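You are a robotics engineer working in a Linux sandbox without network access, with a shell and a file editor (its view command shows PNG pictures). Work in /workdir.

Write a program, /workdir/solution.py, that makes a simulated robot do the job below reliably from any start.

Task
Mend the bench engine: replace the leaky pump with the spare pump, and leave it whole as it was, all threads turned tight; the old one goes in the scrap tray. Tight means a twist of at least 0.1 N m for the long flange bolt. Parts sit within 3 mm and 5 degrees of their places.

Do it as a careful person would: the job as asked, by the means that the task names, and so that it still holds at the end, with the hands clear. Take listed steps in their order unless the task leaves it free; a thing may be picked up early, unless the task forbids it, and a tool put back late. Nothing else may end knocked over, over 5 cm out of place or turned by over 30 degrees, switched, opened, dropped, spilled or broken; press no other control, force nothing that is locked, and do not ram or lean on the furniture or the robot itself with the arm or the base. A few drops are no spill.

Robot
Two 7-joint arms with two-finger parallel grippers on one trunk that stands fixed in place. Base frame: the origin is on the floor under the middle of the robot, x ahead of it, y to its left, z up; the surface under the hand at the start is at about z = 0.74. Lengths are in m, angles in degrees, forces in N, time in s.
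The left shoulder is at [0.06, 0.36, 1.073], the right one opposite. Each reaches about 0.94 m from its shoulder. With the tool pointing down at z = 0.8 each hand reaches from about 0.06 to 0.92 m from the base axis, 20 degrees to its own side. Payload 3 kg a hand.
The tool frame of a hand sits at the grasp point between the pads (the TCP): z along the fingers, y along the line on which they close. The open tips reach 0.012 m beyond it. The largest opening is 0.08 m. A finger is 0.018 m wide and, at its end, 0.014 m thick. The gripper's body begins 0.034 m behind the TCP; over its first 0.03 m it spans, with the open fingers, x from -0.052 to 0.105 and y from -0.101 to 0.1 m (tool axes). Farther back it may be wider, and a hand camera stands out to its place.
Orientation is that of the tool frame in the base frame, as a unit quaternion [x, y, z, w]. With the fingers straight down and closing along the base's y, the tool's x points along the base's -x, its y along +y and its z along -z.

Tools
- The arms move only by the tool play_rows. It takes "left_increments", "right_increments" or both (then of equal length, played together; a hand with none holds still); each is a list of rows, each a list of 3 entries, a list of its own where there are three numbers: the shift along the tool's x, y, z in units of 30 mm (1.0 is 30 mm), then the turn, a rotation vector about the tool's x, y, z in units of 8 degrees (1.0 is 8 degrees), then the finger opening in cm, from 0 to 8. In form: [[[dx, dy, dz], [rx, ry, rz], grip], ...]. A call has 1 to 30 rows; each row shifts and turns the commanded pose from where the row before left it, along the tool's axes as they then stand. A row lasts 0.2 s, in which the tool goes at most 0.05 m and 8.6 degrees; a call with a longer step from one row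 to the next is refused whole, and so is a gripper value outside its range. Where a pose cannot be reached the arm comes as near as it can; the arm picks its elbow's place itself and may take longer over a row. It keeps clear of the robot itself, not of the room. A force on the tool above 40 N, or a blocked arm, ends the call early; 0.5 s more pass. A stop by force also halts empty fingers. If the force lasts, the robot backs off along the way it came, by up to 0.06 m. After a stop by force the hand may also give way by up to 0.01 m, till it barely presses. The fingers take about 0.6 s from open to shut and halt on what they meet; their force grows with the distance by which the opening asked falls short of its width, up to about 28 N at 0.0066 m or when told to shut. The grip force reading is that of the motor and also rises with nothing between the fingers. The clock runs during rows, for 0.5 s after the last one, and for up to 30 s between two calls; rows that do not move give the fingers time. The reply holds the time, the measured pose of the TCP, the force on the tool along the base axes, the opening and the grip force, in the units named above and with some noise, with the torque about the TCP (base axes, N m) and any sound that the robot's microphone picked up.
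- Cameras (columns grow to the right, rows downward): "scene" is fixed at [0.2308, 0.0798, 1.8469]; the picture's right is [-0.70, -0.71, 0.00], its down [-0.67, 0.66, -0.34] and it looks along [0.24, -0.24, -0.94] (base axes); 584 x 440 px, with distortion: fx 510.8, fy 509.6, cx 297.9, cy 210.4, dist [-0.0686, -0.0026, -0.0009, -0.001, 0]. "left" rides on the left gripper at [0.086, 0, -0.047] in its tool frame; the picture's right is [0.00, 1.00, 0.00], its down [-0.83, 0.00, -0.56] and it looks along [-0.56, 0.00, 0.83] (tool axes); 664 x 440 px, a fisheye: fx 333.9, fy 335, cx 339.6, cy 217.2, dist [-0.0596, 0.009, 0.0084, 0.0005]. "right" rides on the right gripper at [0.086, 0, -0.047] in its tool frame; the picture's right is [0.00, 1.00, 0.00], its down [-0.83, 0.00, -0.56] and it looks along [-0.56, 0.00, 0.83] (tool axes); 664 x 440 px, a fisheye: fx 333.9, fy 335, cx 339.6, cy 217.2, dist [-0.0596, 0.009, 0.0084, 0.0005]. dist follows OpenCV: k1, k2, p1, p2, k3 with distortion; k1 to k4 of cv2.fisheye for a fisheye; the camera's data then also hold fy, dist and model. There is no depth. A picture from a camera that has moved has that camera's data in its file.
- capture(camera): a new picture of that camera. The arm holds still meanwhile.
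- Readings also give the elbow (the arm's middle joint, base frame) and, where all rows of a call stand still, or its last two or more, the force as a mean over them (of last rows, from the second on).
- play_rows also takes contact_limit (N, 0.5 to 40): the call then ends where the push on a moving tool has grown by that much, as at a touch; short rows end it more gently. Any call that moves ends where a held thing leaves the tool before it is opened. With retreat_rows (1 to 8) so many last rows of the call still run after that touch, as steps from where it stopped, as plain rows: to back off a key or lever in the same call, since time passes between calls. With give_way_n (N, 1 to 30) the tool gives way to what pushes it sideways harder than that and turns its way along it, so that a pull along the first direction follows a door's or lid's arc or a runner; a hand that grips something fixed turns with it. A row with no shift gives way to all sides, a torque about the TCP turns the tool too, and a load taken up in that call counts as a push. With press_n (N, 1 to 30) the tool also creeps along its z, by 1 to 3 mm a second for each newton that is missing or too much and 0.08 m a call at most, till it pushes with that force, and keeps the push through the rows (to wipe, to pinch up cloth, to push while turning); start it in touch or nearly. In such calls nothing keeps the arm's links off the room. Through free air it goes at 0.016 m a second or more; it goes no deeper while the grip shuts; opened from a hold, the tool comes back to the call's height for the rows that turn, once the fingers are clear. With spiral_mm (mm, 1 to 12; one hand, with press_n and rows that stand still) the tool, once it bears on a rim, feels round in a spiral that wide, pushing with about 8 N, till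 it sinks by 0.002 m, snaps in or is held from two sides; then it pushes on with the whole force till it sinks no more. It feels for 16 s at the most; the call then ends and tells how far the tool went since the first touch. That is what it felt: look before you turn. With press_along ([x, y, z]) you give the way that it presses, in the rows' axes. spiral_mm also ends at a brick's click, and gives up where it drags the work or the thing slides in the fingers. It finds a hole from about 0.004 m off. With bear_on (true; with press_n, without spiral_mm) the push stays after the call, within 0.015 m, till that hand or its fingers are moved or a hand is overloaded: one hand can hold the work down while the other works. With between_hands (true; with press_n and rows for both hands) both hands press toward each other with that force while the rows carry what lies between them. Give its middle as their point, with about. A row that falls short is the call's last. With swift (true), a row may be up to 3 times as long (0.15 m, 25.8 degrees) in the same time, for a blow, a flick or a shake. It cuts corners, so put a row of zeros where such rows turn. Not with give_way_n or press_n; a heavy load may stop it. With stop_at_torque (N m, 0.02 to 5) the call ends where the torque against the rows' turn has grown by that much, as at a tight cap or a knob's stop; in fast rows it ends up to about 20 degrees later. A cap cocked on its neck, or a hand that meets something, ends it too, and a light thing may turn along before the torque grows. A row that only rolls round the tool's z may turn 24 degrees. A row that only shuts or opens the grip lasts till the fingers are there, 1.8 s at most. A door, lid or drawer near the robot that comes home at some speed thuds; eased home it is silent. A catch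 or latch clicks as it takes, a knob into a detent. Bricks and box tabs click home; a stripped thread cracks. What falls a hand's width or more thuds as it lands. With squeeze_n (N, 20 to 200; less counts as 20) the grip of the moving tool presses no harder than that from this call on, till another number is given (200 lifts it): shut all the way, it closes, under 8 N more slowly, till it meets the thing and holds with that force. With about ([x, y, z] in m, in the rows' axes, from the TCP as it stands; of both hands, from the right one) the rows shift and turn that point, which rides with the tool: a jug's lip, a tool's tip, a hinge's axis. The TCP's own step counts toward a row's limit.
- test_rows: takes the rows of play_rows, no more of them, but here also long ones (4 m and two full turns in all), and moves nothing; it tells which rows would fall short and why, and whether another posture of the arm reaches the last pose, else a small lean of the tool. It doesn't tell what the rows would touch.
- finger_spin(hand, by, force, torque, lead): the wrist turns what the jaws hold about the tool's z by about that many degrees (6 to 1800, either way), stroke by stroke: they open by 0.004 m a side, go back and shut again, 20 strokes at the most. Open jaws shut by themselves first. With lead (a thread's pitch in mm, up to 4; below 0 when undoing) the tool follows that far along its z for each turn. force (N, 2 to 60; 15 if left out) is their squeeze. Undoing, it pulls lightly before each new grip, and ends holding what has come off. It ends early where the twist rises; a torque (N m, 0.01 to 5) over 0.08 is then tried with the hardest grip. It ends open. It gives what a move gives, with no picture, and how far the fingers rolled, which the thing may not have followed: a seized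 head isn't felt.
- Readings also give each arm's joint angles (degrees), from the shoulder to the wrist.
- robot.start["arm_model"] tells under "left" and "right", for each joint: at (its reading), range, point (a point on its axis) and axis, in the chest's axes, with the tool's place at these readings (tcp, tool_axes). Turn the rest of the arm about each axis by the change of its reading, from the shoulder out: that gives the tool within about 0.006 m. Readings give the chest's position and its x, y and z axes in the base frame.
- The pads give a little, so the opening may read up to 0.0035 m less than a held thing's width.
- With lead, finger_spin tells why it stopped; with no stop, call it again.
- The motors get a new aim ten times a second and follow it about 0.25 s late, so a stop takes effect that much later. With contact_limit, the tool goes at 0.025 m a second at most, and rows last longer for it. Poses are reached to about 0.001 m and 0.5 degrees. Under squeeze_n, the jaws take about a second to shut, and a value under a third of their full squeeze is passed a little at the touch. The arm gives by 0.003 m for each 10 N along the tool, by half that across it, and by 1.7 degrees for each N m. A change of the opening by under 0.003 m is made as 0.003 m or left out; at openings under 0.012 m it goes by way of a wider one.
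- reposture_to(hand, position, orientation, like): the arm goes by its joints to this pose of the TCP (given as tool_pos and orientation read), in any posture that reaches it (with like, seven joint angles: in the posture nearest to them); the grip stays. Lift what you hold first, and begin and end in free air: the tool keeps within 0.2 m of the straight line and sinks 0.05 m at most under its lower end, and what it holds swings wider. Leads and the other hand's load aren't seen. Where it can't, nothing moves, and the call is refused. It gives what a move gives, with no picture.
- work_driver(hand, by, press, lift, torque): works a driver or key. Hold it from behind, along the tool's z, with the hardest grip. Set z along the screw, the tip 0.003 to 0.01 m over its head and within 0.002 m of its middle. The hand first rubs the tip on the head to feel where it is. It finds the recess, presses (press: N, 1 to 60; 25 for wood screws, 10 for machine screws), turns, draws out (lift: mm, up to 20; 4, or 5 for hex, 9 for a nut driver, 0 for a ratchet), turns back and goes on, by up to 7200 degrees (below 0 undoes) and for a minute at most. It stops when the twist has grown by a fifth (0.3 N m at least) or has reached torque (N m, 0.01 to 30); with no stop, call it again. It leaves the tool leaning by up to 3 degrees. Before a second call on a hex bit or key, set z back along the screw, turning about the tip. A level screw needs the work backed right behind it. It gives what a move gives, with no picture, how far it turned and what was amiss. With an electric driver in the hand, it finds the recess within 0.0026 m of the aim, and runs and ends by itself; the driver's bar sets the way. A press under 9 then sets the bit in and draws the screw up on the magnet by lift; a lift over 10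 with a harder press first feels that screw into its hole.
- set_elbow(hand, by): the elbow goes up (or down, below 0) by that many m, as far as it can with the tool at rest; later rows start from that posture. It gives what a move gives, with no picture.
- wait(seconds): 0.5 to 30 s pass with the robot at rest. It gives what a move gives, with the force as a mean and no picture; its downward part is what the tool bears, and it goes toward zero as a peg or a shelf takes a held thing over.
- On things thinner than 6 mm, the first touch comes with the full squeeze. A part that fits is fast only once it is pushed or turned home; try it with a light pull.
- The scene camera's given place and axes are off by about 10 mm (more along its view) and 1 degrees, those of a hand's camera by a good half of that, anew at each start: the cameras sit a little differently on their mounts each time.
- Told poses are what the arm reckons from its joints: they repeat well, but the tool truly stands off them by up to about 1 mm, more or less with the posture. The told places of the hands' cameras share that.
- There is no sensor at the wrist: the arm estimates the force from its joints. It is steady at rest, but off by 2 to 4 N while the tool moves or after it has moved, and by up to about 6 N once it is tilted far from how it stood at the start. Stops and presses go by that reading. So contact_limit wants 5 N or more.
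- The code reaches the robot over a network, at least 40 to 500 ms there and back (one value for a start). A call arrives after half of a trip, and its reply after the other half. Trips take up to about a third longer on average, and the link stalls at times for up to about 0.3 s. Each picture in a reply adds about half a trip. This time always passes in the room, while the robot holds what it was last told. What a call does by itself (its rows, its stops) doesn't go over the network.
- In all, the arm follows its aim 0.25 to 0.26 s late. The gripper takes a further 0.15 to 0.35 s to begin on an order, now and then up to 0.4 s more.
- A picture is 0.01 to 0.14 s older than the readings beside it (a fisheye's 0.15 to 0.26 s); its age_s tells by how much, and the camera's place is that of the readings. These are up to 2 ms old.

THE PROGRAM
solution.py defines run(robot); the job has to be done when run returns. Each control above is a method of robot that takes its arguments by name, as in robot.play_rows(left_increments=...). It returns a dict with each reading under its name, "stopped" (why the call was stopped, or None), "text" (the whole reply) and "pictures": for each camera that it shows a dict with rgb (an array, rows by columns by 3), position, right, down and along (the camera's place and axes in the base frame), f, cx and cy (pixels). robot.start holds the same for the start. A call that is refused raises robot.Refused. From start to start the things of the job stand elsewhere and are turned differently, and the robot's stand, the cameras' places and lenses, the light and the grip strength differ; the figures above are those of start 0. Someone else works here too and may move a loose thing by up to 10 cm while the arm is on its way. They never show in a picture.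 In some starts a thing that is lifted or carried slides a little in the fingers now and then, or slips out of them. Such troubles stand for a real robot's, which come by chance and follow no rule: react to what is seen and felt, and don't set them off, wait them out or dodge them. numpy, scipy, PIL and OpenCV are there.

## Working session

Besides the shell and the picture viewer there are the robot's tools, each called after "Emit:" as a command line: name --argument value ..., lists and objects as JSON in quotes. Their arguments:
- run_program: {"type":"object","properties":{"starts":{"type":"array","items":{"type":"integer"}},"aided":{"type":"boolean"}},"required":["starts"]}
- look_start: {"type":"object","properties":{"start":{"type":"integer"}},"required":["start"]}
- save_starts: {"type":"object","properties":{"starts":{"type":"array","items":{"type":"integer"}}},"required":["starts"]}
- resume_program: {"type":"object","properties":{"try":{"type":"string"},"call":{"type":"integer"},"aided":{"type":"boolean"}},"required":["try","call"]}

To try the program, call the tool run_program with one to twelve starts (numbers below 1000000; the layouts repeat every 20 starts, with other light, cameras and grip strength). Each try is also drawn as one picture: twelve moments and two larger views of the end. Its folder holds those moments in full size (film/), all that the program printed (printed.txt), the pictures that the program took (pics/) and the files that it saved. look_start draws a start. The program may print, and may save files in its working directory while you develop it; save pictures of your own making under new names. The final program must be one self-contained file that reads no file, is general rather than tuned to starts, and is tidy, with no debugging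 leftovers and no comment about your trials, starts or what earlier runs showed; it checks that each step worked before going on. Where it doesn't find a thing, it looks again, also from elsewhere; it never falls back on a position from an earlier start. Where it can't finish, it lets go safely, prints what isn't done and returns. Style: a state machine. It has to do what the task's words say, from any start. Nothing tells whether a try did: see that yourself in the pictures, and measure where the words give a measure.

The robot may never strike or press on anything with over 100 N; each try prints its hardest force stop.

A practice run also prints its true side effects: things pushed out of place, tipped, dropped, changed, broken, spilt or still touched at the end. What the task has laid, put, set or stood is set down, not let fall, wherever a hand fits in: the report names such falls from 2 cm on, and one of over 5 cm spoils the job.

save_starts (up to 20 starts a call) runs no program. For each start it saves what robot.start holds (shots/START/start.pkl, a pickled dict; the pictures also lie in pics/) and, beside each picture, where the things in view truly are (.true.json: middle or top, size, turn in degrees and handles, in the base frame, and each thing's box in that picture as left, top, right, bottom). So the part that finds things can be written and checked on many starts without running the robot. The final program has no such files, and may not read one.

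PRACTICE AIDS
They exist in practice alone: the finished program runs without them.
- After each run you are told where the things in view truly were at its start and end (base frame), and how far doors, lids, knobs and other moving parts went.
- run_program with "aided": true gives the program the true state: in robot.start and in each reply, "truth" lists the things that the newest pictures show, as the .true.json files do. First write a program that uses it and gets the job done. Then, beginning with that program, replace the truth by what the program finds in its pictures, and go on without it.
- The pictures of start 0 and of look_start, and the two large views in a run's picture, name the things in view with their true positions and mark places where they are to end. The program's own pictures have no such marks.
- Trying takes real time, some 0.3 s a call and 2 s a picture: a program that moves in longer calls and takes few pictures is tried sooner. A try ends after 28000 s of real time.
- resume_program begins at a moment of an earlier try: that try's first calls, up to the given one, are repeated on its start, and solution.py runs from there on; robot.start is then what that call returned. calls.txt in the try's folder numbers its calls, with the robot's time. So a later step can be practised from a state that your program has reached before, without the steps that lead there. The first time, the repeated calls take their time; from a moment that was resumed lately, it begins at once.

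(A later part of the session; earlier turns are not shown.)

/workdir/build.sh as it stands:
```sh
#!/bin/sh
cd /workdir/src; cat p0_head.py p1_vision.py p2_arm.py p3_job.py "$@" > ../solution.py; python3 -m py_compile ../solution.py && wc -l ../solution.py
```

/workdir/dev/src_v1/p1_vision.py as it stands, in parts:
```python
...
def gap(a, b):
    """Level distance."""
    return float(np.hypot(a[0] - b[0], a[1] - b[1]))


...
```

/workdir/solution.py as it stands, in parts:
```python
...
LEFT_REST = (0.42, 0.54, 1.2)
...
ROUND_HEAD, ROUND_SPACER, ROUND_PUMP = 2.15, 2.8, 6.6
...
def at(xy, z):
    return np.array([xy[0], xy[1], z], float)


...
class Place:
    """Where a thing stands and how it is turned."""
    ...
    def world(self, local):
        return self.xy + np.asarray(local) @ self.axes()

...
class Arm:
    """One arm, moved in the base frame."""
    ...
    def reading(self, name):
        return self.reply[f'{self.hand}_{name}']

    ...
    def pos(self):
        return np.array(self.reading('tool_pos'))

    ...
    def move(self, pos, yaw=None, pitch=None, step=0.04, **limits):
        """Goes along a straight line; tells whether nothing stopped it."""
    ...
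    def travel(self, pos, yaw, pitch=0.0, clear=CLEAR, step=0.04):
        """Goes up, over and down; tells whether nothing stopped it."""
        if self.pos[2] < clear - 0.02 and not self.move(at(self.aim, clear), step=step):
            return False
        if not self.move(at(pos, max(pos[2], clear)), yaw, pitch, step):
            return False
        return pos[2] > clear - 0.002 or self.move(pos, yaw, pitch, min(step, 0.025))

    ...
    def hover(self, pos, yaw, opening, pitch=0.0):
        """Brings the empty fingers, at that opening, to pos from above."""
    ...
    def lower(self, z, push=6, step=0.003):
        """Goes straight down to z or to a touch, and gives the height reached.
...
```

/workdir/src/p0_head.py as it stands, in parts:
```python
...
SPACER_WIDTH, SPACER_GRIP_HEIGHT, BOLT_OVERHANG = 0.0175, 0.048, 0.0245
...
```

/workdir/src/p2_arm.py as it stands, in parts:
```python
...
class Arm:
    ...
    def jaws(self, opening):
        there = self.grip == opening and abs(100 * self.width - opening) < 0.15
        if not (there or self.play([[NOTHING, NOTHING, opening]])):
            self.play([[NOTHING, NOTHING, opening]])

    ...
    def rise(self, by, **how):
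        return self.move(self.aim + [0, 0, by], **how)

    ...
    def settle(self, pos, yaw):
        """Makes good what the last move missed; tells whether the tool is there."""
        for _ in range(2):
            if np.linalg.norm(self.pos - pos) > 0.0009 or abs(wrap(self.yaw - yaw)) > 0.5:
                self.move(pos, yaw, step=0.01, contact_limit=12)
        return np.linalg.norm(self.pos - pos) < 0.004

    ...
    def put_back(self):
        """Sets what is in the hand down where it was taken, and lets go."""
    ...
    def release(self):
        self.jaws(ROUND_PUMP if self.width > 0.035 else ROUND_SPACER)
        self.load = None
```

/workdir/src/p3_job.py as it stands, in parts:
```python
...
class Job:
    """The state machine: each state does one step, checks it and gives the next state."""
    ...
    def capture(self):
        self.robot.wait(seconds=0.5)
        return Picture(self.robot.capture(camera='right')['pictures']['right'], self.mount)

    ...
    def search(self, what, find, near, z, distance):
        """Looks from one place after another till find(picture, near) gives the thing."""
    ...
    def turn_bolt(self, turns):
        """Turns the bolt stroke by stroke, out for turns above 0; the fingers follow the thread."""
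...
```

```bash
cd /workdir; c() { cut -c1-170; }; echo 109; awk '/^feel_bolt left t/{n++} n>=1{print; if(/^undo_bolt left/) exit}' runs/023_start109/log.txt | c;  awk '/^feel_bolt right t/{n++} n>=1{print; if(/^undo_bolt right/) exit}' runs/023_start109/log.txt | c; awk '/^tighten_bolt left t/{n++} n>=1{print}' runs/023_start109/log.txt | c | head -90
```

```text
109
feel_bolt left t=396 real=410
  [402] r n9  p[0.4672 0.0897 1.1561] e[0.2 0.2 0.2] F[-1.3, 0.6, -1.3] w0.0 g21.5  
touch_head left t=402 real=413
  [408] r n13  p[0.4132 0.1652 1.1101] e[ 0.   0.  90.1] F[-0.6, -0.9, 0.3] w0.0 g21.9  
  [410] r n5  p[0.4129 0.1645 0.9994] e[-0.  -0.2 90.1] F[1.8, 0.2, 0.9] w0.0 g21.5  
  [410] r n1 12 p[0.4131 0.1646 0.9998] e[-0.  -0.2 90.1] F[1.9, 0.4, 0.4] w0.0 g21.5  
  [411] r n1 12 p[0.4143 0.1647 0.9998] e[-0.  -0.2 90.1] F[1.4, 0.2, 0.8] w0.0 g22.3  
  [414] r n6 6 p[0.4139 0.1646 0.9918] e[ 0.   0.  90.1] F[1.1, -1.3, -0.1] w0.0 g21.1 stopped in row 6 (right hand): the force on the tool changed by as much as  
  [415] r n3 6 p[0.4137 0.1646 0.9918] e[-0.  -0.2 90.1] F[1.1, -0.9, -0.1] w0.0 g21.2 stopped in row 3 (right hand): the force on the tool changed by as much as  
  [416] r n1  p[0.4138 0.1645 0.997 ] e[-0.1 -0.1 90.1] F[1.1, 1.4, -1.3] w0.0 g21.7  
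touch_head -> 0.9918
feel_bolt -> undo_bolt
undo_bolt left t=416 real=423
feel_bolt right t=42 real=38
  [46] r n9  p[0.4681 0.0898 1.1547] e[-0.1  0.   0.1] F[0.5, 1.1, -0.8] w0.0799 g0.0  
touch_head right t=46 real=42
  [52] r n13  p[0.4133 0.0157 1.1098] e[ 0.1 -0.2 90.2] F[-0.8, 0.0, 0.1] w0.0799 g0.0  
  [53] r n1  p[0.4132 0.0152 1.1095] e[ 0.2 -0.2 90. ] F[-0.1, -0.5, 0.1] w0.0 g23.9  
  [55] r n5  p[0.4126 0.0154 0.9989] e[ 0.2 -0.2 90.2] F[0.0, 0.0, 1.5] w0.0 g23.6  
  [56] r n1 12 p[0.4137 0.0155 0.9993] e[ 0.2 -0.2 90. ] F[-0.9, -0.7, 1.3] w0.0 g23.6  
  [58] r n6 6 p[0.4137 0.0153 0.9906] e[ 0.2 -0.2 90. ] F[0.7, 0.3, 1.7] w0.0 g23.4 stopped in row 6 (right hand): the force on the tool changed by as much as  
  [59] r n2 6 p[0.4138 0.0153 0.9906] e[ 0.  -0.2 90. ] F[1.4, 0.3, 1.3] w0.0 g23.7 stopped in row 2 (right hand): the force on the tool changed by as much as  
  [60] r n1  p[0.4134 0.0154 0.9957] e[-0.1  0.4 90. ] F[0.1, 0.7, 0.0] w0.0 g24.1  
touch_head -> 0.9906
feel_bolt -> undo_bolt
undo_bolt right t=60 real=52
tighten_bolt left t=1168 real=1155
  [1170] r n3  p[0.5638 0.0897 1.1104] e[-0.2 -0.  89.8] F[1.9, 0.0, -0.9] w0.0 g23.4  
  [1172] r n5  p[0.4147 0.1651 1.11  ] e[  0.2   0.1 120. ] F[1.3, -1.1, -0.1] w0.0 g23.7  
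  [1173] r n1  p[0.4145 0.1654 1.1105] e[  0.3   0.  119.9] F[0.5, -0.6, 0.8] w0.0221 g0.1  
  [1175] r n5  p[0.4137 0.1656 0.9994] e[  0.3   0.  120. ] F[-0.2, -0.9, -0.2] w0.0221 g0.0  
  [1177] r n3 8 p[0.4143 0.1656 0.9912] e[  0.3   0.  120. ] F[0.1, 0.7, 1.3] w0.0221 g0.1  
  [1185] r n24  p[0.4141 0.1657 0.9914] e[  0.1   0.1 120.2] F[0.1, -1.0, -0.6] w0.0218 g0.0  
  [1186] r n1 12 p[0.414  0.1657 0.9902] e[  0.1  -0.1 119.7] F[0.8, -0.8, -0.1] w0.0218 g0.0  
  [1194] r n24  p[0.4139 0.1657 0.9911] e[ -0.1  -0.1 120. ] F[1.3, 0.7, 0.4] w0.0218 g0.0  
  [1195] r n1 12 p[0.4142 0.1654 0.9899] e[ -0.1  -0.1 119.7] F[1.3, 0.7, -0.3] w0.0218 g0.0  
  [1204] r n24  p[0.4147 0.1658 0.9896] e[  0.   0. 120.] F[1.2, 0.3, 0.6] w0.0218 g0.1  
  [1205] r n1 12 p[0.4142 0.1656 0.9895] e[  0.    0.  119.9] F[1.3, 0.9, 0.5] w0.0218 g0.0  
  [1213] r n24  p[0.4137 0.1652 0.9895] e[ -0.1   0.1 120.3] F[0.4, -0.1, -0.7] w0.0218 g0.0  
  [1214] r n1 12 p[0.4136 0.1653 0.9894] e[  0.    0.2 119.8] F[0.9, 0.0, 0.2] w0.0218 g0.0  
  [1222] r n24  p[0.4139 0.1654 0.9887] e[ -0.1  -0.1 120.5] F[0.9, 0.2, -1.0] w0.0218 g0.1  
  [1225] r n8  p[0.4136 0.1658 0.9887] e[ -0.2   0.1 120.1] F[1.5, 0.3, -0.2] w0.0218 g0.1  
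resists left t=1225 real=1209
  [1226] r n1 12 p[0.4137 0.1655 0.9878] e[ -0.2   0.1 119.6] F[1.3, -2.0, -0.8] w0.0218 g0.0  
  [1228] r n1  p[0.4139 0.1656 0.9879] e[ -0.2   0.1 119.6] F[1.7, -1.5, -0.8] w0.012 g29.6  
  [1229] r n3  p[0.414  0.1656 0.9878] e[  0.1   0.1 104.7] F[0.8, 0.5, -0.5] w0.012 g30.2  
  [1230] r n3  p[0.414  0.1656 0.9878] e[ 0.2  0.  89.7] F[1.9, -0.8, -0.5] w0.012 g29.6  
  [1232] r n3  p[0.4141 0.1656 0.9877] e[ 0.2  0.  74.7] F[0.7, 0.7, -0.2] w0.012 g29.8  
  [1233] r n3  p[0.4141 0.1656 0.9877] e[-0.   0.  59.7] F[1.7, -0.7, -0.6] w0.012 g29.8  
  [1235] r n1  p[0.4141 0.1656 0.9877] e[-0.   0.  59.7] F[1.2, -0.6, -0.7] w0.0218 g0.1  
resists -> False
resists left t=1235 real=1223
  [1237] r n9 12 p[0.4139 0.1655 0.9876] e[ -0.1   0.1 119.7] F[-0.2, -1.4, -1.7] w0.0218 g0.1  
  [1239] r n1  p[0.4139 0.1655 0.9876] e[ -0.1   0.1 119.6] F[-0.3, -1.3, -2.0] w0.012 g29.9  
  [1240] r n3  p[0.4139 0.1656 0.9875] e[ -0.1   0.1 104.7] F[2.3, 0.0, 0.0] w0.012 g29.4  
  [1241] r n3  p[0.414  0.1656 0.9875] e[-0.1  0.1 89.7] F[1.5, -2.0, -1.6] w0.012 g29.9  
  [1243] r n3  p[0.414  0.1655 0.9874] e[ 0.  -0.3 74.7] F[1.0, -0.9, -0.8] w0.012 g30.2  
  [1244] r n3  p[0.4141 0.1655 0.9874] e[ 0.2 -0.1 59.8] F[0.6, -2.5, -0.1] w0.012 g30.1  
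  [1245] r n1  p[0.4142 0.1655 0.9874] e[ 0.2 -0.1 59.8] F[0.7, -2.2, -0.1] w0.0218 g0.1  
resists -> False
resists left t=1245 real=1238
  [1248] r n9 12 p[0.4136 0.1652 0.9873] e[  0.    0.  120.2] F[1.4, 1.4, -0.8] w0.0218 g0.1  
  [1249] r n1  p[0.4139 0.1655 0.9876] e[  0.   0. 120.] F[3.1, 1.7, -0.3] w0.012 g29.9  
  [1251] r n3  p[0.414  0.1655 0.9875] e[ -0.2   0.  105. ] F[1.2, 0.3, -0.7] w0.012 g29.9  
  [1252] r n3  p[0.414  0.1655 0.9875] e[-0.2  0.  90.2] F[2.9, -0.4, -0.1] w0.012 g30.1  
  [1254] r n3  p[0.414  0.1655 0.9874] e[-0.1  0.1 74.9] F[0.8, 0.0, -1.9] w0.012 g29.7  
  [1255] r n3  p[0.414  0.1655 0.9874] e[-0.1  0.1 59.7] F[1.8, 1.7, -1.3] w0.012 g29.9  
  [1256] r n1  p[0.414  0.1655 0.9873] e[-0.1 -0.1 59.7] F[1.6, 1.6, -1.1] w0.0218 g0.0  
resists -> False
resists left t=1256 real=1253
  [1258] r n8 12 p[0.4133 0.1656 0.9877] e[ -0.2   0.1 119.9] F[2.5, -1.5, -1.0] w0.0218 g0.0  
  [1260] r n1  p[0.4137 0.1657 0.9878] e[ -0.3   0.1 119.7] F[3.4, -1.1, 0.0] w0.012 g30.6  
  [1261] r n3  p[0.4138 0.1657 0.9879] e[  0.    0.  104.8] F[1.1, -1.0, -1.2] w0.012 g30.1  
  [1263] r n3  p[0.4139 0.1657 0.9879] e[ 0.   0.  89.8] F[1.4, 1.3, -0.1] w0.012 g29.9  
  [1264] r n3  p[0.414  0.1657 0.9878] e[ 0.   0.  74.8] F[0.4, 0.3, -0.7] w0.012 g30.1  
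  [1265] r n3  p[0.414  0.1655 0.9878] e[-0.1 -0.2 60. ] F[3.1, 0.7, -0.1] w0.012 g29.7  
  [1267] r n1  p[0.4139 0.1655 0.9877] e[-0.1 -0.1 60. ] F[0.3, -0.3, -0.1] w0.0218 g0.1  
resists -> False
resists left t=1267 real=1269
  [1269] r n8 12 p[0.414  0.1649 0.9874] e[ -0.3  -0.  120.2] F[1.2, 0.2, -1.2] w0.0218 g0.2  
  [1271] r n1  p[0.4141 0.1652 0.9876] e[ -0.3  -0.  120. ] F[3.0, 0.7, -0.7] w0.012 g29.3  
  [1272] r n3  p[0.414  0.1652 0.9876] e[  0.1  -0.1 105.5] F[0.6, -0.6, 0.4] w0.0125 g29.5  
  [1274] r n3  p[0.414  0.1652 0.9875] e[ 0.1 -0.1 90. ] F[1.6, -1.1, 0.2] w0.0132 g29.7  
  [1275] r n3  p[0.414  0.1651 0.9875] e[ 0.  -0.2 75. ] F[-0.4, -1.4, -0.8] w0.0132 g29.9  
  [1276] r n3  p[0.4139 0.1651 0.9875] e[ 0.  -0.2 59.7] F[1.1, 0.9, -0.3] w0.012 g29.8  
  [1278] r n1  p[0.4138 0.1651 0.9874] e[ 0.  -0.2 59.7] F[0.8, 0.2, 0.3] w0.0221 g0.0  
resists -> True
resists left t=1278 real=1283
  [1280] r n8 12 p[0.414  0.1654 0.9873] e[  0.1  -0.1 120. ] F[0.7, -1.8, -1.4] w0.0221 g0.1  
  [1281] r n1  p[0.4139 0.1655 0.9873] e[  0.1  -0.1 119.6] F[0.5, -2.0, -1.5] w0.012 g30.1  
  [1283] r n3  p[0.4139 0.1655 0.9872] e[ -0.   -0.2 105.3] F[0.9, 0.6, 0.0] w0.0125 g29.7  
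  [1285] r n3  p[0.4139 0.1654 0.9873] e[ 0.  -0.2 90. ] F[0.0, -1.8, -1.2] w0.0132 g29.8  
  [1286] r n3  p[0.4139 0.1654 0.9875] e[-0.1 -0.1 74.8] F[1.0, 0.2, 0.5] w0.0132 g29.9  
  [1288] r n3  p[0.414  0.1652 0.9877] e[-0.1 -0.1 59.6] F[1.4, -0.5, -1.0] w0.012 g30.0  
  [1290] r n1  p[0.4139 0.1651 0.9875] e[-0.1 -0.1 60. ] F[2.4, -0.4, -1.1] w0.0221 g0.1  
resists -> True
resists left t=1290 real=1298
  [1292] r n9 12 p[0.4138 0.1656 0.9881] e[ -0.1  -0.1 120.1] F[1.2, -0.1, 0.7] w0.0221 g0.1  
  [1294] r n1  p[0.4138 0.1656 0.9879] e[ -0.1  -0.1 119.7] F[2.1, 1.2, 0.1] w0.012 g30.0  
  [1295] r n3  p[0.414  0.166  0.9879] e[ -0.2   0.  105.2] F[1.4, 0.6, -0.7] w0.0125 g29.6  
  [1297] r n3  p[0.4139 0.1667 0.988 ] e[-0.1 -0.4 90.1] F[4.6, 3.6, -0.5] w0.0132 g30.1  
  [1298] r n3  p[0.4139 0.1652 0.9882] e[ 0.  -0.2 74.9] F[0.9, -0.8, -1.2] w0.0132 g29.9  
  [1299] r n3  p[0.4138 0.165  0.9882] e[ 0.   0.  59.6] F[1.1, -4.0, 0.9] w0.012 g30.1  
  [1301] r n1  p[0.4135 0.1659 0.988 ] e[ 0.1  0.1 60. ] F[0.6, -1.1, 0.1] w0.0221 g0.0  
resists -> True
touch_head left t=1301 real=1313
  [1302] r n1  p[0.4136 0.1656 0.9998] e[ 0.   0.  60.1] F[1.8, -0.3, -2.4] w0.0221 g0.1  
  [1303] r n1  p[0.4137 0.1654 0.9998] e[ 0.   0.  60.1] F[1.8, -0.2, -1.8] w0.0 g22.4  
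  [1305] r n5  p[0.4129 0.1647 1.0002] e[-0.1  0.1 90.2] F[0.6, 0.6, -1.2] w0.0 g22.9  
  [1306] r n1 12 p[0.4142 0.1647 1.0001] e[-0.1  0.1 90. ] F[1.9, 0.4, -1.8] w0.0 g23.0  
  [1308] r n6 6 p[0.414  0.1647 0.9904] e[-0.1  0.1 90. ] F[0.4, -0.9, 0.9] w0.0 g22.5 stopped in row 6 (right hand): the force on the tool changed by as much as  
  [1309] r n2 6 p[0.4139 0.1647 0.9904] e[-0.1  0.1 90. ] F[0.8, -0.1, -0.2] w0.0 g22.3 stopped in row 2 (right hand): the force on the tool changed by as much as  
  [1310] r n1  p[0.4138 0.1646 0.9953] e[-0.1  0.1 90. ] F[2.4, -0.7, -0.7] w0.0 g22.8  
touch_head -> 0.9904
tighten_bolt -> withdraw
     T long flange bolt [0.414, 0.165, 0.939] 55.0 0
```

```bash
cd /workdir; for s in 023_start109 022_start18; do echo $s; grep -E "^     T|^(undo_bolt|lift_bolt|park_bolt) .* t=|touch_head ->" runs/$s/log.txt | head -48 | cut -c1-100; done; echo; for d in runs/022* runs/023*; do echo -n "$d "; python3 - $d <<'E'
import sys,re
L=open(sys.argv[1]+'/log.txt').read().split('\n')
out=[]
for i,l in enumerate(L):
    if l.startswith('stand_spacer ->'): out.append(re.search(r'p\[\s*\S+\s+\S+\s+([\d.]+)',L[i-2]).group(1))
    if l.startswith('fit_spare ->'): out.append('P'+re.search(r'p\[\s*\S+\s+\S+\s+([\d.]+)',L[i-3]).group(1))
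print(out)
E
done
```

```text
023_start109
     T spare pump [0.546, -0.259, 0.808] 165.0 0
     T spacer [0.414, 0.165, 0.945] -90.0 0
     T spacer [0.414, 0.015, 0.945] -90.0 0
     T spacer [0.564, 0.09, 0.945] -90.0 0
     T long flange bolt [0.414, 0.165, 0.939] -90.0 0
     T long flange bolt [0.414, 0.015, 0.939] -90.0 0
     T long flange bolt [0.564, 0.09, 0.939] -90.0 0
     T leaky pump [0.48, 0.09, 0.963] -90.0 0
touch_head -> 0.9906
undo_bolt right t=60 real=52
touch_head -> 0.998
     T long flange bolt [0.414, 0.015, 0.946] -180.0 0
lift_bolt right t=196 real=205
     T spacer [0.414, 0.015, 0.994] -90.0 0
     T long flange bolt [0.414, 0.015, 0.988] -180.0 0
park_bolt right t=207 real=219
     T spacer [0.38, -0.079, 0.814] -90.0 0
     T long flange bolt [0.38, -0.079, 0.808] -180.0 0
touch_head -> 0.8594
touch_head -> 0.9901
undo_bolt front t=252 real=262
touch_head -> 0.9975
     T long flange bolt [0.563, 0.09, 0.946] 151.0 0
lift_bolt front t=349 real=366
     T spacer [0.564, 0.09, 0.995] -90.0 0
     T long flange bolt [0.564, 0.09, 0.988] 151.0 0
park_bolt front t=363 real=378
     T spacer [0.38, -0.125, 0.814] 180.0 0
     T long flange bolt [0.38, -0.125, 0.808] 61.0 0
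touch_head -> 0.8599
     T long flange bolt [0.38, -0.124, 0.808] 60.0 0
touch_head -> 0.9918
undo_bolt left t=416 real=423
touch_head -> 0.9991
     T long flange bolt [0.414, 0.165, 0.946] 179.0 0
lift_bolt left t=553 real=557
     T spacer [0.414, 0.165, 0.995] -90.0 0
     T long flange bolt [0.414, 0.166, 0.989] 179.0 0
park_bolt left t=564 real=566
     T spacer [0.379, -0.17, 0.814] -90.0 0
     T long flange bolt [0.379, -0.17, 0.808] 179.0 0
touch_head -> 0.8596
     T spare pump [0.545, -0.26, 0.873] 165.0 0
     T leaky pump [0.503, 0.372, 0.812] -90.0 0
     T spare pump [0.48, 0.09, 0.963] -90.0 0
     T spacer [0.379, -0.171, 0.864] -90.0 1
     T long flange bolt [0.379, -0.17, 0.857] 179.0 1
     T spacer [0.414, 0.165, 0.945] -89.0 0
022_start18
     T spare pump [0.536, -0.381, 0.808] -102.0 0
     T spacer [0.464, 0.015, 0.945] -90.0 0
     T spacer [0.464, -0.135, 0.945] -90.0 0
     T spacer [0.614, -0.06, 0.945] -90.0 0
     T long flange bolt [0.464, 0.015, 0.939] -90.0 0
     T long flange bolt [0.464, -0.135, 0.939] -90.0 0
     T long flange bolt [0.614, -0.06, 0.939] -90.0 0
     T leaky pump [0.53, -0.06, 0.963] -90.0 0
touch_head -> 0.9908
undo_bolt right t=99 real=99
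touch_head -> 0.9981
     T spare pump [0.591, -0.382, 0.808] -102.0 0
     T long flange bolt [0.464, -0.135, 0.946] -178.0 0
lift_bolt right t=241 real=293
     T spacer [0.463, -0.135, 0.995] -90.0 0
     T long flange bolt [0.464, -0.135, 0.988] -175.0 0
park_bolt right t=252 real=307
     T spacer [0.43, -0.23, 0.814] -90.0 0
     T long flange bolt [0.43, -0.231, 0.808] -176.0 0
touch_head -> 0.8596
touch_head -> 0.9905
undo_bolt front t=298 real=372
touch_head -> 0.9978
     T long flange bolt [0.614, -0.06, 0.946] 150.0 0
lift_bolt front t=394 real=520
     T spacer [0.614, -0.061, 0.995] -90.0 0
     T long flange bolt [0.615, -0.061, 0.988] 150.0 0
park_bolt front t=408 real=536
     T spacer [0.429, -0.275, 0.814] 180.0 0
     T long flange bolt [0.429, -0.275, 0.808] 60.0 0
touch_head -> 0.86
     T long flange bolt [0.43, -0.275, 0.808] 60.0 0
touch_head -> 0.9916
undo_bolt left t=457 real=587
touch_head -> 0.9991
     T long flange bolt [0.464, 0.015, 0.946] -179.0 0
lift_bolt left t=592 real=817
     T spacer [0.463, 0.015, 0.995] -90.0 0
     T long flange bolt [0.464, 0.015, 0.995] -179.0 1
park_bolt left t=603 real=833
     T spacer [0.431, -0.32, 0.814] -90.0 0
     T long flange bolt [0.43, -0.32, 0.808] -176.0 0
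touch_head -> 0.8596
     T spare pump [0.591, -0.383, 0.874] -102.0 0
     T leaky pump [0.554, 0.221, 0.812] -90.0 0
     T spare pump [0.529, -0.06, 0.963] -90.0 0
     T spacer [0.431, -0.32, 0.863] -90.0 0
     T long flange bolt [0.431, -0.32, 0.857] -176.0 0

runs/022_start11 ['0.8389', '0.8386', '0.8388', 'P1.002', '0.97', '0.9696', '0.9697']
runs/022_start13 ['0.8394', '0.8397', '0.839', 'P1.004', '0.9699', '0.97', '0.9701']
runs/022_start14 ['0.8388', '0.8391', '0.8393', 'P1.0028', '0.9701', '0.9697', '0.9703']
runs/022_start17 ['0.8393', '0.8387', '0.8394', 'P1.0035', '0.9705', '0.9696', '0.9697']
runs/022_start18 ['0.8392', '0.839', '0.8386', 'P1.0025', '0.9697', '0.9686', '0.9704']
runs/022_start4 ['0.8392', '0.8391', '0.8387', 'P1.0029', '0.9698', '0.9701', '0.9705']
runs/023_start100 ['0.8391', '0.8397', '0.839', 'P1.0036', '0.9695', '0.9701', '0.9709']
runs/023_start102 ['0.8395', '0.839', '0.8391', 'P1.0029', '0.9702', '0.9704', '0.9699']
runs/023_start103 ['0.8389', '0.8387', '0.8389', 'P1.0022', '0.9695', '0.9703', '0.9702']
runs/023_start105 ['0.8389', '0.8386', '0.8386', 'P1.0025', '0.9708', '0.9704', '0.9701']
runs/023_start106 ['0.8388', '0.8388', '0.8393', 'P1.0045', '0.9697', '0.9702', '0.9705']
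runs/023_start108 ['0.8392', '0.8395', '0.8482', 'P1.003', '0.9705', '0.9696', '0.972']
runs/023_start109 ['0.8391', '0.8397', '0.8388', 'P1.0022', '0.9694', '0.9698', '0.97']
runs/023_start110 ['0.8391', '0.8389', '0.8394', 'P1.0033', '0.9708', '0.9697', '0.9702']
runs/023_start112 ['0.8392', '0.8386', '0.8393', 'P1.0034', '0.9706', '0.9699', '0.9704']
runs/023_start116 ['0.8386', '0.8384', '0.8386', 'P1.0032', '0.9701', '0.9695', '0.9702']
runs/023_start119 ['0.839', '0.8395', '0.8392', 'P1.0028', '0.9702', '0.9703', '0.9699']
runs/023_start133 ['0.8392', '0.8389', '0.8393', 'P1.0032', '0.9707', '0.9707', '0.9697']
```

```bash
cd /workdir; c() { cut -c1-170; }; awk '/^lift_bolt left t/{n++} n>=1{print; if(/^park_bolt ->/) exit}' runs/023_start108/log.txt | c; awk '/^lift_leaky .* t/{n++} n>=1{print; if(/^align_spare ->/) exit}' runs/023_start108/log.txt | c;  awk '/^fetch_bolt right t/{n++} n>=1{print; if(/^stand_spacer ->/) exit}' runs/023_start108/log.txt | c
```

```text
lift_bolt left t=576 real=626
  [577] r n1  p[ 0.4641 -0.0342  1.0035] e[ 0.   0.  90.6] F[-1.9, -0.6, 2.1] w0.0279 g0.0  
  [578] r n1  p[ 0.4635 -0.0341  1.005 ] e[ 0.   0.  90.2] F[-2.1, -0.2, 1.6] w0.0279 g0.2  
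  [581] r n9 8 p[ 0.4635 -0.0342  0.9703] e[ 0.   0.  90.2] F[-1.6, 0.6, 0.7] w0.0279 g0.0  
  [582] r n1  p[ 0.4635 -0.0342  0.9703] e[ 0.   0.  90.2] F[-1.6, 0.4, 0.8] w0.017 g42.0  
  [585] r n13 10 p[ 0.4637 -0.0343  1.0193] e[ 0.   0.  90.2] F[-1.1, -0.3, -1.3] w0.0167 g42.0  
lift_bolt -> park_bolt
     T spacer [0.464, -0.035, 0.986] -90.0 0
     T long flange bolt [0.464, -0.035, 0.986] 146.0 0
park_bolt left t=585 real=634
stand_spacer left t=585 real=634
  [587] r n3  p[ 0.4632 -0.0348  1.1101] e[ 0.   0.  90.2] F[-0.8, -0.7, -1.2] w0.0167 g42.3  
  [589] r n9  p[ 0.4308 -0.3705  1.1093] e[ 0.   0.2 90.2] F[-2.2, 1.0, -0.5] w0.0167 g41.9  
  [592] r n10  p[ 0.4309 -0.37    0.8753] e[-0.1  0.1 90.2] F[-2.1, 0.2, -0.5] w0.0167 g41.9  
  [595] r n18 6 p[ 0.4317 -0.3702  0.8482] e[ 0.   0.2 90.2] F[-3.4, -0.3, 0.7] w0.0167 g42.3 stopped in row 13 (right hand): the force on the tool changed by as much as 
  [596] r n7 6 p[ 0.4316 -0.3703  0.8482] e[ 0.   0.  90.2] F[-2.8, -0.5, 0.9] w0.0167 g42.0 stopped in row 2 (right hand): the force on the tool changed by as much as  
  [597] r n1  p[ 0.4316 -0.3703  0.8482] e[ 0.   0.2 90.2] F[-3.1, -0.2, 1.0] w0.0279 g0.1  
stand_spacer -> [ 0.4316 -0.3703  0.839 ]
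     T spacer [0.431, -0.371, 0.814] -90.0 0
     T long flange bolt [0.431, -0.37, 0.808] 146.0 0
touch_head left t=597 real=647
  [599] r n3  p[ 0.431  -0.3704  0.8901] e[ 0.   0.2 90.2] F[-2.4, 0.1, -0.1] w0.0279 g0.1  
  [600] r n1  p[ 0.4309 -0.3704  0.8901] e[ 0.   0.2 90.2] F[-2.4, 0.1, 0.1] w0.0 g32.1  
  [601] r n1  p[ 0.4309 -0.3704  0.8901] e[ 0.   0.2 90.2] F[-2.3, 0.1, 0.0] w0.0 g32.4  
  [604] r n15 6 p[ 0.4317 -0.3706  0.8602] e[ 0.   0.2 90.2] F[-1.8, 0.0, 0.4] w0.0 g32.5 stopped in row 15 (right hand): the force on the tool changed by as much as 
  [605] r n3 6 p[ 0.4318 -0.3706  0.8601] e[ 0.   0.2 90.2] F[-2.1, 0.3, 0.1] w0.0 g32.6 stopped in row 3 (right hand): the force on the tool changed by as much as  
  [606] r n1  p[ 0.4318 -0.3706  0.8643] e[ 0.   0.2 90.2] F[-2.9, 0.0, -0.2] w0.0 g32.9  
touch_head -> 0.8601
park_bolt -> lift_leaky
lift_leaky left t=606 real=655
  [608] r n6  p[ 0.431  -0.371   1.1008] e[-0.1 -0.4 90.2] F[-1.3, -1.0, 1.1] w0.0 g32.8  
  [612] r n13  p[ 0.518  -0.1106  1.1572] e[ 0.  -0.3 -0.3] F[-2.7, -0.2, 0.0] w0.0 g32.9  
  [615] r n8  p[ 0.4651 -0.4101  1.1499] e[ 0.3 -0.   0.1] F[-2.2, 0.2, 2.3] w0.0 g32.0  
  [620] l n17  p[ 0.5146 -0.1079  1.1111] e[0.  0.  0.1] F[-1.9, 1.9, 1.3] w0.08 g0.0  
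  [622] l n1  p[ 0.514  -0.1093  1.11  ] e[0. 0. 0.] F[-2.4, 3.1, 1.5] w0.066 g0.0  
  [623] l n3  p[ 0.5142 -0.11    1.0424] e[0.  0.  0.1] F[-1.3, 1.4, 1.1] w0.066 g0.1  
  [624] l n1 12 p[ 0.5138 -0.1088  1.0422] e[0.  0.  0.1] F[-1.2, 1.6, 1.8] w0.066 g0.1  
  [626] l n9 8 p[ 0.5139 -0.1092  1.0023] e[0.  0.  0.1] F[-1.6, 2.8, -0.9] w0.066 g0.1  
  [628] l n1  p[ 0.5139 -0.1096  1.0025] e[-0.1  0.  -0. ] F[-1.2, 3.0, -0.6] w0.044 g42.3  
  [631] l n12  p[ 0.5145 -0.1089  1.0677] e[0.  0.1 0. ] F[-0.8, 1.6, -18.1] w0.044 g41.6  
lift_leaky -> scrap_leaky
scrap_leaky left t=631 real=675
  [635] l n15  p[0.5368 0.1729 1.0654] e[0. 0. 0.] F[-0.3, 0.5, -17.6] w0.044 g42.4  
  [637] r n8  p[ 0.4866 -0.1091  1.1158] e[0.  0.1 0. ] F[-0.9, -1.3, 1.1] w0.0 g32.0  
  [640] l n1  p[0.5371 0.1701 1.0655] e[0. 0. 0.] F[-0.7, 2.7, -18.3] w0.044 g42.1  
  [642] l n9  p[0.5373 0.1697 0.8911] e[-0.1  0.  -0. ] F[-0.9, 1.6, -16.7] w0.044 g41.8  
  [646] l n18 10 p[0.5372 0.1702 0.8515] e[0. 0. 0.] F[-3.1, 2.9, -16.0] w0.044 g41.6 stopped in row 16 (left hand): the force on the tool changed by as much as  
  [647] l n5 10 p[0.5372 0.1705 0.8515] e[0. 0. 0.] F[-1.6, 2.5, -15.6] w0.044 g41.8 stopped in row 2 (left hand): the force on the tool changed by as much as w 
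  [649] l n1  p[0.5375 0.1703 0.8519] e[0. 0. 0.] F[-2.0, 3.5, 1.1] w0.066 g0.1  
  [651] l n7  p[0.5368 0.1701 1.1096] e[0. 0. 0.] F[-2.2, 1.9, -1.3] w0.066 g0.0  
  [654] l n10  p[0.4201 0.5394 1.2   ] e[0.  0.  0.1] F[-1.9, 4.2, 0.6] w0.066 g0.0  
scrap_leaky -> check_scrap
check_scrap left t=654 real=698
  [656] r n5  p[0.5174 0.0492 1.0997] e[0.1 0.1 0. ] F[-1.8, -0.6, 0.4] w0.0 g32.8  
check_scrap -> lift_spare
lift_spare left t=656 real=701
  [659] r n5  p[ 0.4865 -0.1096  1.1164] e[ 0.3 -0.   0.1] F[-2.5, -1.6, 0.6] w0.0 g32.0  
  [663] r n9  p[ 0.5012 -0.4469  1.0989] e[0.2 0.1 0.1] F[-3.1, -1.2, -0.9] w0.0 g32.4  
  [666] r n1  p[ 0.5015 -0.4462  1.0988] e[0.1 0.1 0.1] F[-3.4, -1.5, -0.9] w0.0657 g0.0  
  [667] r n5  p[ 0.5372 -0.4448  1.1101] e[ 0.  -0.3 32.8] F[-1.7, 0.0, -0.5] w0.0657 g0.0  
  [670] r n8  p[ 0.5369 -0.4451  0.9162] e[ 0.2 -0.1 32.6] F[-1.7, -0.6, 1.2] w0.0657 g0.1  
  [672] r n2  p[ 0.5369 -0.4443  0.8884] e[ 0.1 -0.1 32.6] F[-1.4, 0.3, 0.9] w0.0657 g0.2  
  [673] r n1 12 p[ 0.5371 -0.4446  0.8876] e[ 0.1 -0.1 32.6] F[-1.6, 0.1, 0.9] w0.0657 g0.0  
  [675] r n9 8 p[ 0.537  -0.4448  0.8483] e[ 0.1 -0.1 32.6] F[-1.4, -0.2, 0.6] w0.0657 g0.0  
  [677] r n1  p[ 0.5368 -0.4447  0.8481] e[-0.1 -0.1 32.5] F[-1.7, -0.1, 0.0] w0.044 g42.2  
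  [680] r n11  p[ 0.5365 -0.4449  0.9137] e[ 0.1 -0.  32.6] F[-1.3, -1.0, -16.1] w0.044 g42.3  
lift_spare -> fit_spare
     T spare pump [0.523, -0.454, 0.873] 123.0 0
     T leaky pump [0.554, 0.17, 0.812] -90.0 0
fit_spare left t=680 real=719
  [682] r n8  p[ 0.5371 -0.4449  1.0648] e[ 0.3  0.  32.6] F[-0.6, -1.7, -18.3] w0.044 g42.1  
  [687] r n20  p[ 0.515  -0.1093  1.0656] e[ -0.2   0.  180. ] F[-1.7, -1.4, -17.9] w0.044 g41.9  
  [688] r n1  p[ 0.5143 -0.1094  1.0481] e[  -0.2    0.  -179.7] F[-2.5, -0.4, -16.0] w0.044 g42.1  
  [692] r n20 12 p[ 0.5143 -0.1089  1.003 ] e[   0.     0.3 -179.7] F[-4.3, -0.4, -13.3] w0.044 g42.0 stopped in row 19 (right hand): the force on the tool changed by as 
  [694] r n5 12 p[ 0.5142 -0.109   1.003 ] e[   0.     0.2 -179.7] F[-3.9, -1.5, -10.9] w0.044 g42.2 stopped in row 3 (right hand): the force on the tool changed by as mu
  [694] r n1  p[ 0.5145 -0.1089  1.0035] e[   0.1   -0.2 -179.7] F[-0.9, -1.0, 0.2] w0.066 g0.0  
  [696] r n2  p[ 0.514  -0.1091  1.0534] e[   0.1   -0.2 -179.7] F[-0.7, -1.4, -0.4] w0.066 g0.0  
fit_spare -> align_spare
     T spare pump [0.53, -0.11, 0.963] -90.0 0
align_spare left t=696 real=742
  [697] r n2  p[ 0.514  -0.1091  1.1003] e[   0.1   -0.2 -179.7] F[-1.4, -0.6, -0.1] w0.066 g0.1  
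  [702] r n25  p[ 0.5199 -0.1091  1.1554] e[ 0.3  0.2 -0.2] F[-2.3, -0.4, 0.3] w0.066 g0.0  
align_spare -> fetch_bolt Place(xy=array([ 0.5148, -0.1091]), yaw=np.float64(0.5995422299633402))
fetch_bolt right t=864 real=915
  [865] r n3  p[ 0.6139 -0.1079  1.1102] e[-0.2  0.2 90. ] F[-1.8, 0.4, 1.0] w0.0 g32.0  
  [867] r n7  p[ 0.4323 -0.2794  1.1096] e[-0.2  0.2 90. ] F[-0.8, -1.5, 0.8] w0.0 g32.2  
  [868] r n1  p[ 0.4315 -0.2798  1.1105] e[-0.2  0.2 90.4] F[-1.9, -1.5, 1.5] w0.0279 g0.1  
  [871] r n10  p[ 0.4317 -0.281   0.8745] e[-0.2  0.2 90.4] F[-1.8, -0.9, -1.5] w0.0279 g0.0  
  [872] r n1 12 p[ 0.4315 -0.2811  0.8747] e[-0.2  0.2 90.4] F[-1.7, -1.0, -1.5] w0.0279 g0.1  
  [873] r n1 12 p[ 0.4321 -0.2797  0.8747] e[-0.2  0.2 90.4] F[-1.8, -0.7, -1.4] w0.0279 g0.0  
  [875] r n9 8 p[ 0.432  -0.2797  0.8395] e[-0.2  0.2 90.4] F[-2.3, -0.2, -0.1] w0.0279 g0.0  
  [876] r n1 12 p[ 0.4319 -0.2798  0.8395] e[-0.2  0.2 90.4] F[-2.1, -0.2, -0.5] w0.0279 g0.1  
  [877] r n1  p[ 0.4319 -0.2798  0.8395] e[-0.2  0.2 90.4] F[-2.2, -0.1, -0.4] w0.017 g42.0  
  [880] r n13 10 p[ 0.4317 -0.2804  0.8887] e[-0.2  0.2 90.4] F[-2.8, -0.6, -1.3] w0.017 g41.9  
fetch_bolt -> insert_bolt
     T spacer [0.431, -0.281, 0.864] -91.0 1
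     T long flange bolt [0.431, -0.28, 0.857] -69.0 1
insert_bolt right t=880 real=929
stand_spacer right t=880 real=929
  [882] r n6  p[ 0.4312 -0.2793  1.1095] e[-0.2  0.2 90.4] F[-1.4, -1.3, -2.2] w0.017 g42.4  
  [884] r n3  p[ 0.4645 -0.1833  1.1087] e[-0.2  0.2 90.4] F[-1.1, -0.8, 0.6] w0.017 g41.5  
  [885] r n5  p[ 0.4648 -0.1841  1.0066] e[-0.1  0.2 90.4] F[-1.9, -1.0, -1.9] w0.017 g41.8  
  [889] r n18 6 p[ 0.4648 -0.1844  0.972 ] e[-0.2  0.3 90.4] F[-2.4, 0.4, -0.1] w0.017 g42.2 stopped in row 16 (right hand): the force on the tool changed by as much as 
  [890] r n4 6 p[ 0.4648 -0.1844  0.972 ] e[-0.1  0.2 90.4] F[-2.9, 0.7, 0.4] w0.017 g41.8 stopped in row 3 (right hand): the force on the tool changed by as much as  
  [892] r n1  p[ 0.4648 -0.1844  0.972 ] e[-0.1  0.2 90.4] F[-2.2, 0.6, 0.4] w0.0282 g0.2  
stand_spacer -> [ 0.4648 -0.1844  0.9704]
```

```bash
cd /workdir; cp solution.py dev/sol_v2_log.py; cp -r src dev/src_v2; cat > src/dev_e18.py <<'E'


def run(robot):
    np.set_printoptions(suppress=True, precision=4, linewidth=200)
    o = [o for o in robot.start['truth'] if o['name'] == 'leaky pump'][0]; S = Place(np.array([o['centre'][0] - 0.016, o['centre'][1]]), 0)
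    L, R = Arm(robot, 'left'), Arm(robot, 'right')
    L.travel(np.array(LEFT_REST), 0)
    for name, post, combos in (('right', (-0.05, -0.075), ((90, 0), (90, -10), (90, 10))), ('front', (0.1, 0), ((180, 0), (180, -10))),
                               ('left', (-0.05, 0.075), ((90, 0), (90, 5), (90, 10), (90, 15), (80, 0), (70, 0), (100, 0)))):
        for yaw, pitch in combos:
            R.hover(at(S.world(post), 1.005), yaw, ROUND_SPACER, pitch)
            z = R.lower(0.94, push=6)
            print(name, yaw, pitch, z, R.pos[:2] - S.world(post), R.reading('force'), R.reading('moment'))
            R.move(at(S.world(post), 1.02))
E
./build.sh dev_e18.py
```

```text
914 ../solution.py
```

Emit:
run_program --starts '[3]' --aided true

```text
start 3: the program ran to its end; ended at 113 s after 58 calls; force stops 0; side effects: none; picture: runs/024_start3/film.png
truly, at the start (base frame, m): spare pump middle [0.613, -0.451, 0.808], turned -150.0 degrees; spacer middle [0.514, 0.015, 0.945], turned -90.0 degrees; spacer middle [0.514, -0.135, 0.945], turned -90.0 degrees; spacer middle [0.664, -0.06, 0.945], turned -90.0 degrees; long flange bolt middle [0.514, 0.015, 0.939], turned -90.0 degrees; long flange bolt middle [0.514, -0.135, 0.939], turned -90.0 degrees; long flange bolt middle [0.664, -0.06, 0.939], turned -90.0 degrees; leaky pump middle [0.58, -0.06, 0.963], turned -90.0 degrees; swap scrap top [0.605, 0.225, 0.756], turned -90.0 degrees; bench engine middle [0.61, -0.06, 0.846], turned -90.0 degrees
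truly, at the end (base frame, m): spare pump middle [0.613, -0.451, 0.808], turned -151.0 degrees; spacer middle [0.514, 0.015, 0.945], turned -90.0 degrees; spacer middle [0.514, -0.135, 0.945], turned -90.0 degrees; spacer middle [0.664, -0.06, 0.945], turned -90.0 degrees; long flange bolt middle [0.514, 0.015, 0.939], turned -90.0 degrees; long flange bolt middle [0.514, -0.135, 0.939], turned -90.0 degrees; long flange bolt middle [0.664, -0.06, 0.939], turned -90.0 degrees; leaky pump middle [0.58, -0.06, 0.963], turned -90.0 degrees; swap scrap top [0.605, 0.225, 0.756], turned -90.0 degrees; bench engine middle [0.61, -0.06, 0.846], turned -90.0 degrees; engine board middle [0.605, -0.06, 0.766], turned -90.0 degrees; scrap tray middle [0.605, 0.225, 0.767], turned -90.0 degrees
right 90 0 0.9675 [0.0008 0.0001] [0.2, 2.0, 1.1] [-0.04, -0.07, 0.06]
right 90 -10 0.9605 [-0.0001  0.    ] [-0.3, 1.0, 1.4] [-0.01, 0.06, -0.1]
right 90 10 0.9771 [0.0006 0.0007] [0.5, -0.2, -0.4] [0.15, -0.09, 0.09]
front 180 0 0.9435 [-0.0002  0.    ] [1.5, 0.9, 0.2] [0.0, 0.15, 0.02]
front 180 -10 0.9442 [0.0003 0.0008] [-0.9, 0.8, 0.4] [-0.07, -0.13, 0.03]
left 90 0 0.9628 [-0.0002 -0.0004] [0.1, 1.3, -1.0] [-0.03, 0.06, 0.05]
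left 90 5 0.9553 [-0.0002  0.001 ] [-0.1, 0.8, 1.9] [-0.08, -0.14, 0.13]
left 90 10 0.9476 [0.0003 0.0001] [0.0, 2.4, 2.2] [-0.18, -0.07, -0.01]
left 90 15 0.9438 [0.     0.0009] [-0.5, 1.9, 0.8] [-0.17, -0.13, -0.02]
left 80 0 0.9585 [-0.0003  0.    ] [0.2, 2.3, 0.8] [-0.17, -0.11, 0.07]
left 70 0 0.9589 [ 0.0003 -0.0006] [0.6, 2.0, 0.7] [-0.23, -0.01, 0.12]
left 100 0 0.9693 [ 0.     -0.0003] [0.2, 1.8, 1.0] [-0.16, -0.1, 0.1]
```

```bash
cd /workdir; cat > src/dev_e19.py <<'E'


def run(robot):
    np.set_printoptions(suppress=True, precision=4, linewidth=200)
    T = {o['name']: o for o in robot.start['truth']}
    o = T['leaky pump']; S = Place(np.array([o['centre'][0] - 0.016, o['centre'][1]]), 0)
    J = Job(robot); R = J.right
    J.left.travel(np.array(LEFT_REST), 0)
    J.engine = S; J.rack = Place(S.world((-0.084, -0.215)), 90); J.bolt = b = J.bolts[1]
    b.tight = b.top = 0.9908
    J.turn_bolt(6.6)
    log = open('log.txt', 'w')
    def truth():
        tr = robot.capture(camera='right').get('truth') or []
        return [(o['name'][:4], round(1000 * (o['centre'][2] - R.pos[2])), o['tilt']) for o in tr if o['name'] in ('spacer', 'long flange bolt') and gap(o['centre'], R.pos) < 0.02]
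    D = 0.022
    places = [(S.world((0.1, 0)), 180, 0.9703 - D), (J.rack.world((0, 0)), 90, 0.839 - D)]
    k = 0; slides = []
    for n in range(24):
        xy, yaw, z = places[k]
        R.hover(at(xy, z + 0.05), yaw, ROUND_SPACER); R.lower(z, push=8, step=0.006); R.settle(at(xy, z), yaw); R.jaws(0.0); z0 = R.pos[2]; w0 = R.width
        R.load = R.pos, yaw
        ok = R.rise(0.05, step=0.004, contact_limit=10); w1 = R.width
        print(n, 'lift', ok, R.pos, w0, w1, truth(), (R.reply['stopped'] or '')[:60], file=log, flush=True)
        if not ok or abs(w1 - SPACER_WIDTH) > 0.0013:
            slides.append(f'{n}:lost@lift'); R.put_back(); R.rise(0.03); continue
        k = 1 - k; xy2, yaw2, z2 = places[k]
        above = at(xy2, z2 + 0.06)
        ok = R.travel(above, yaw2) and R.settle(above, yaw2)
        print(n, 'over', ok, R.pos, R.width, truth(), (R.reply['stopped'] or '')[:60], file=log, flush=True)
        if not ok or abs(R.width - SPACER_WIDTH) > 0.0013:
            slides.append(f'{n}:lost@carry'); break
        zt = R.lower(z2 - 0.008, step=0.004); d = 1000 * ((zt - z2) - (z0 - z)); R.release()
        print(n, 'down', round(d, 1), truth(), file=log, flush=True)
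        if abs(d) > 1.6: slides.append(f'{n}:{d:.1f}')
    R.rise(0.08)
    print(slides)
E
./build.sh dev_e19.py
```

```text
937 ../solution.py
```

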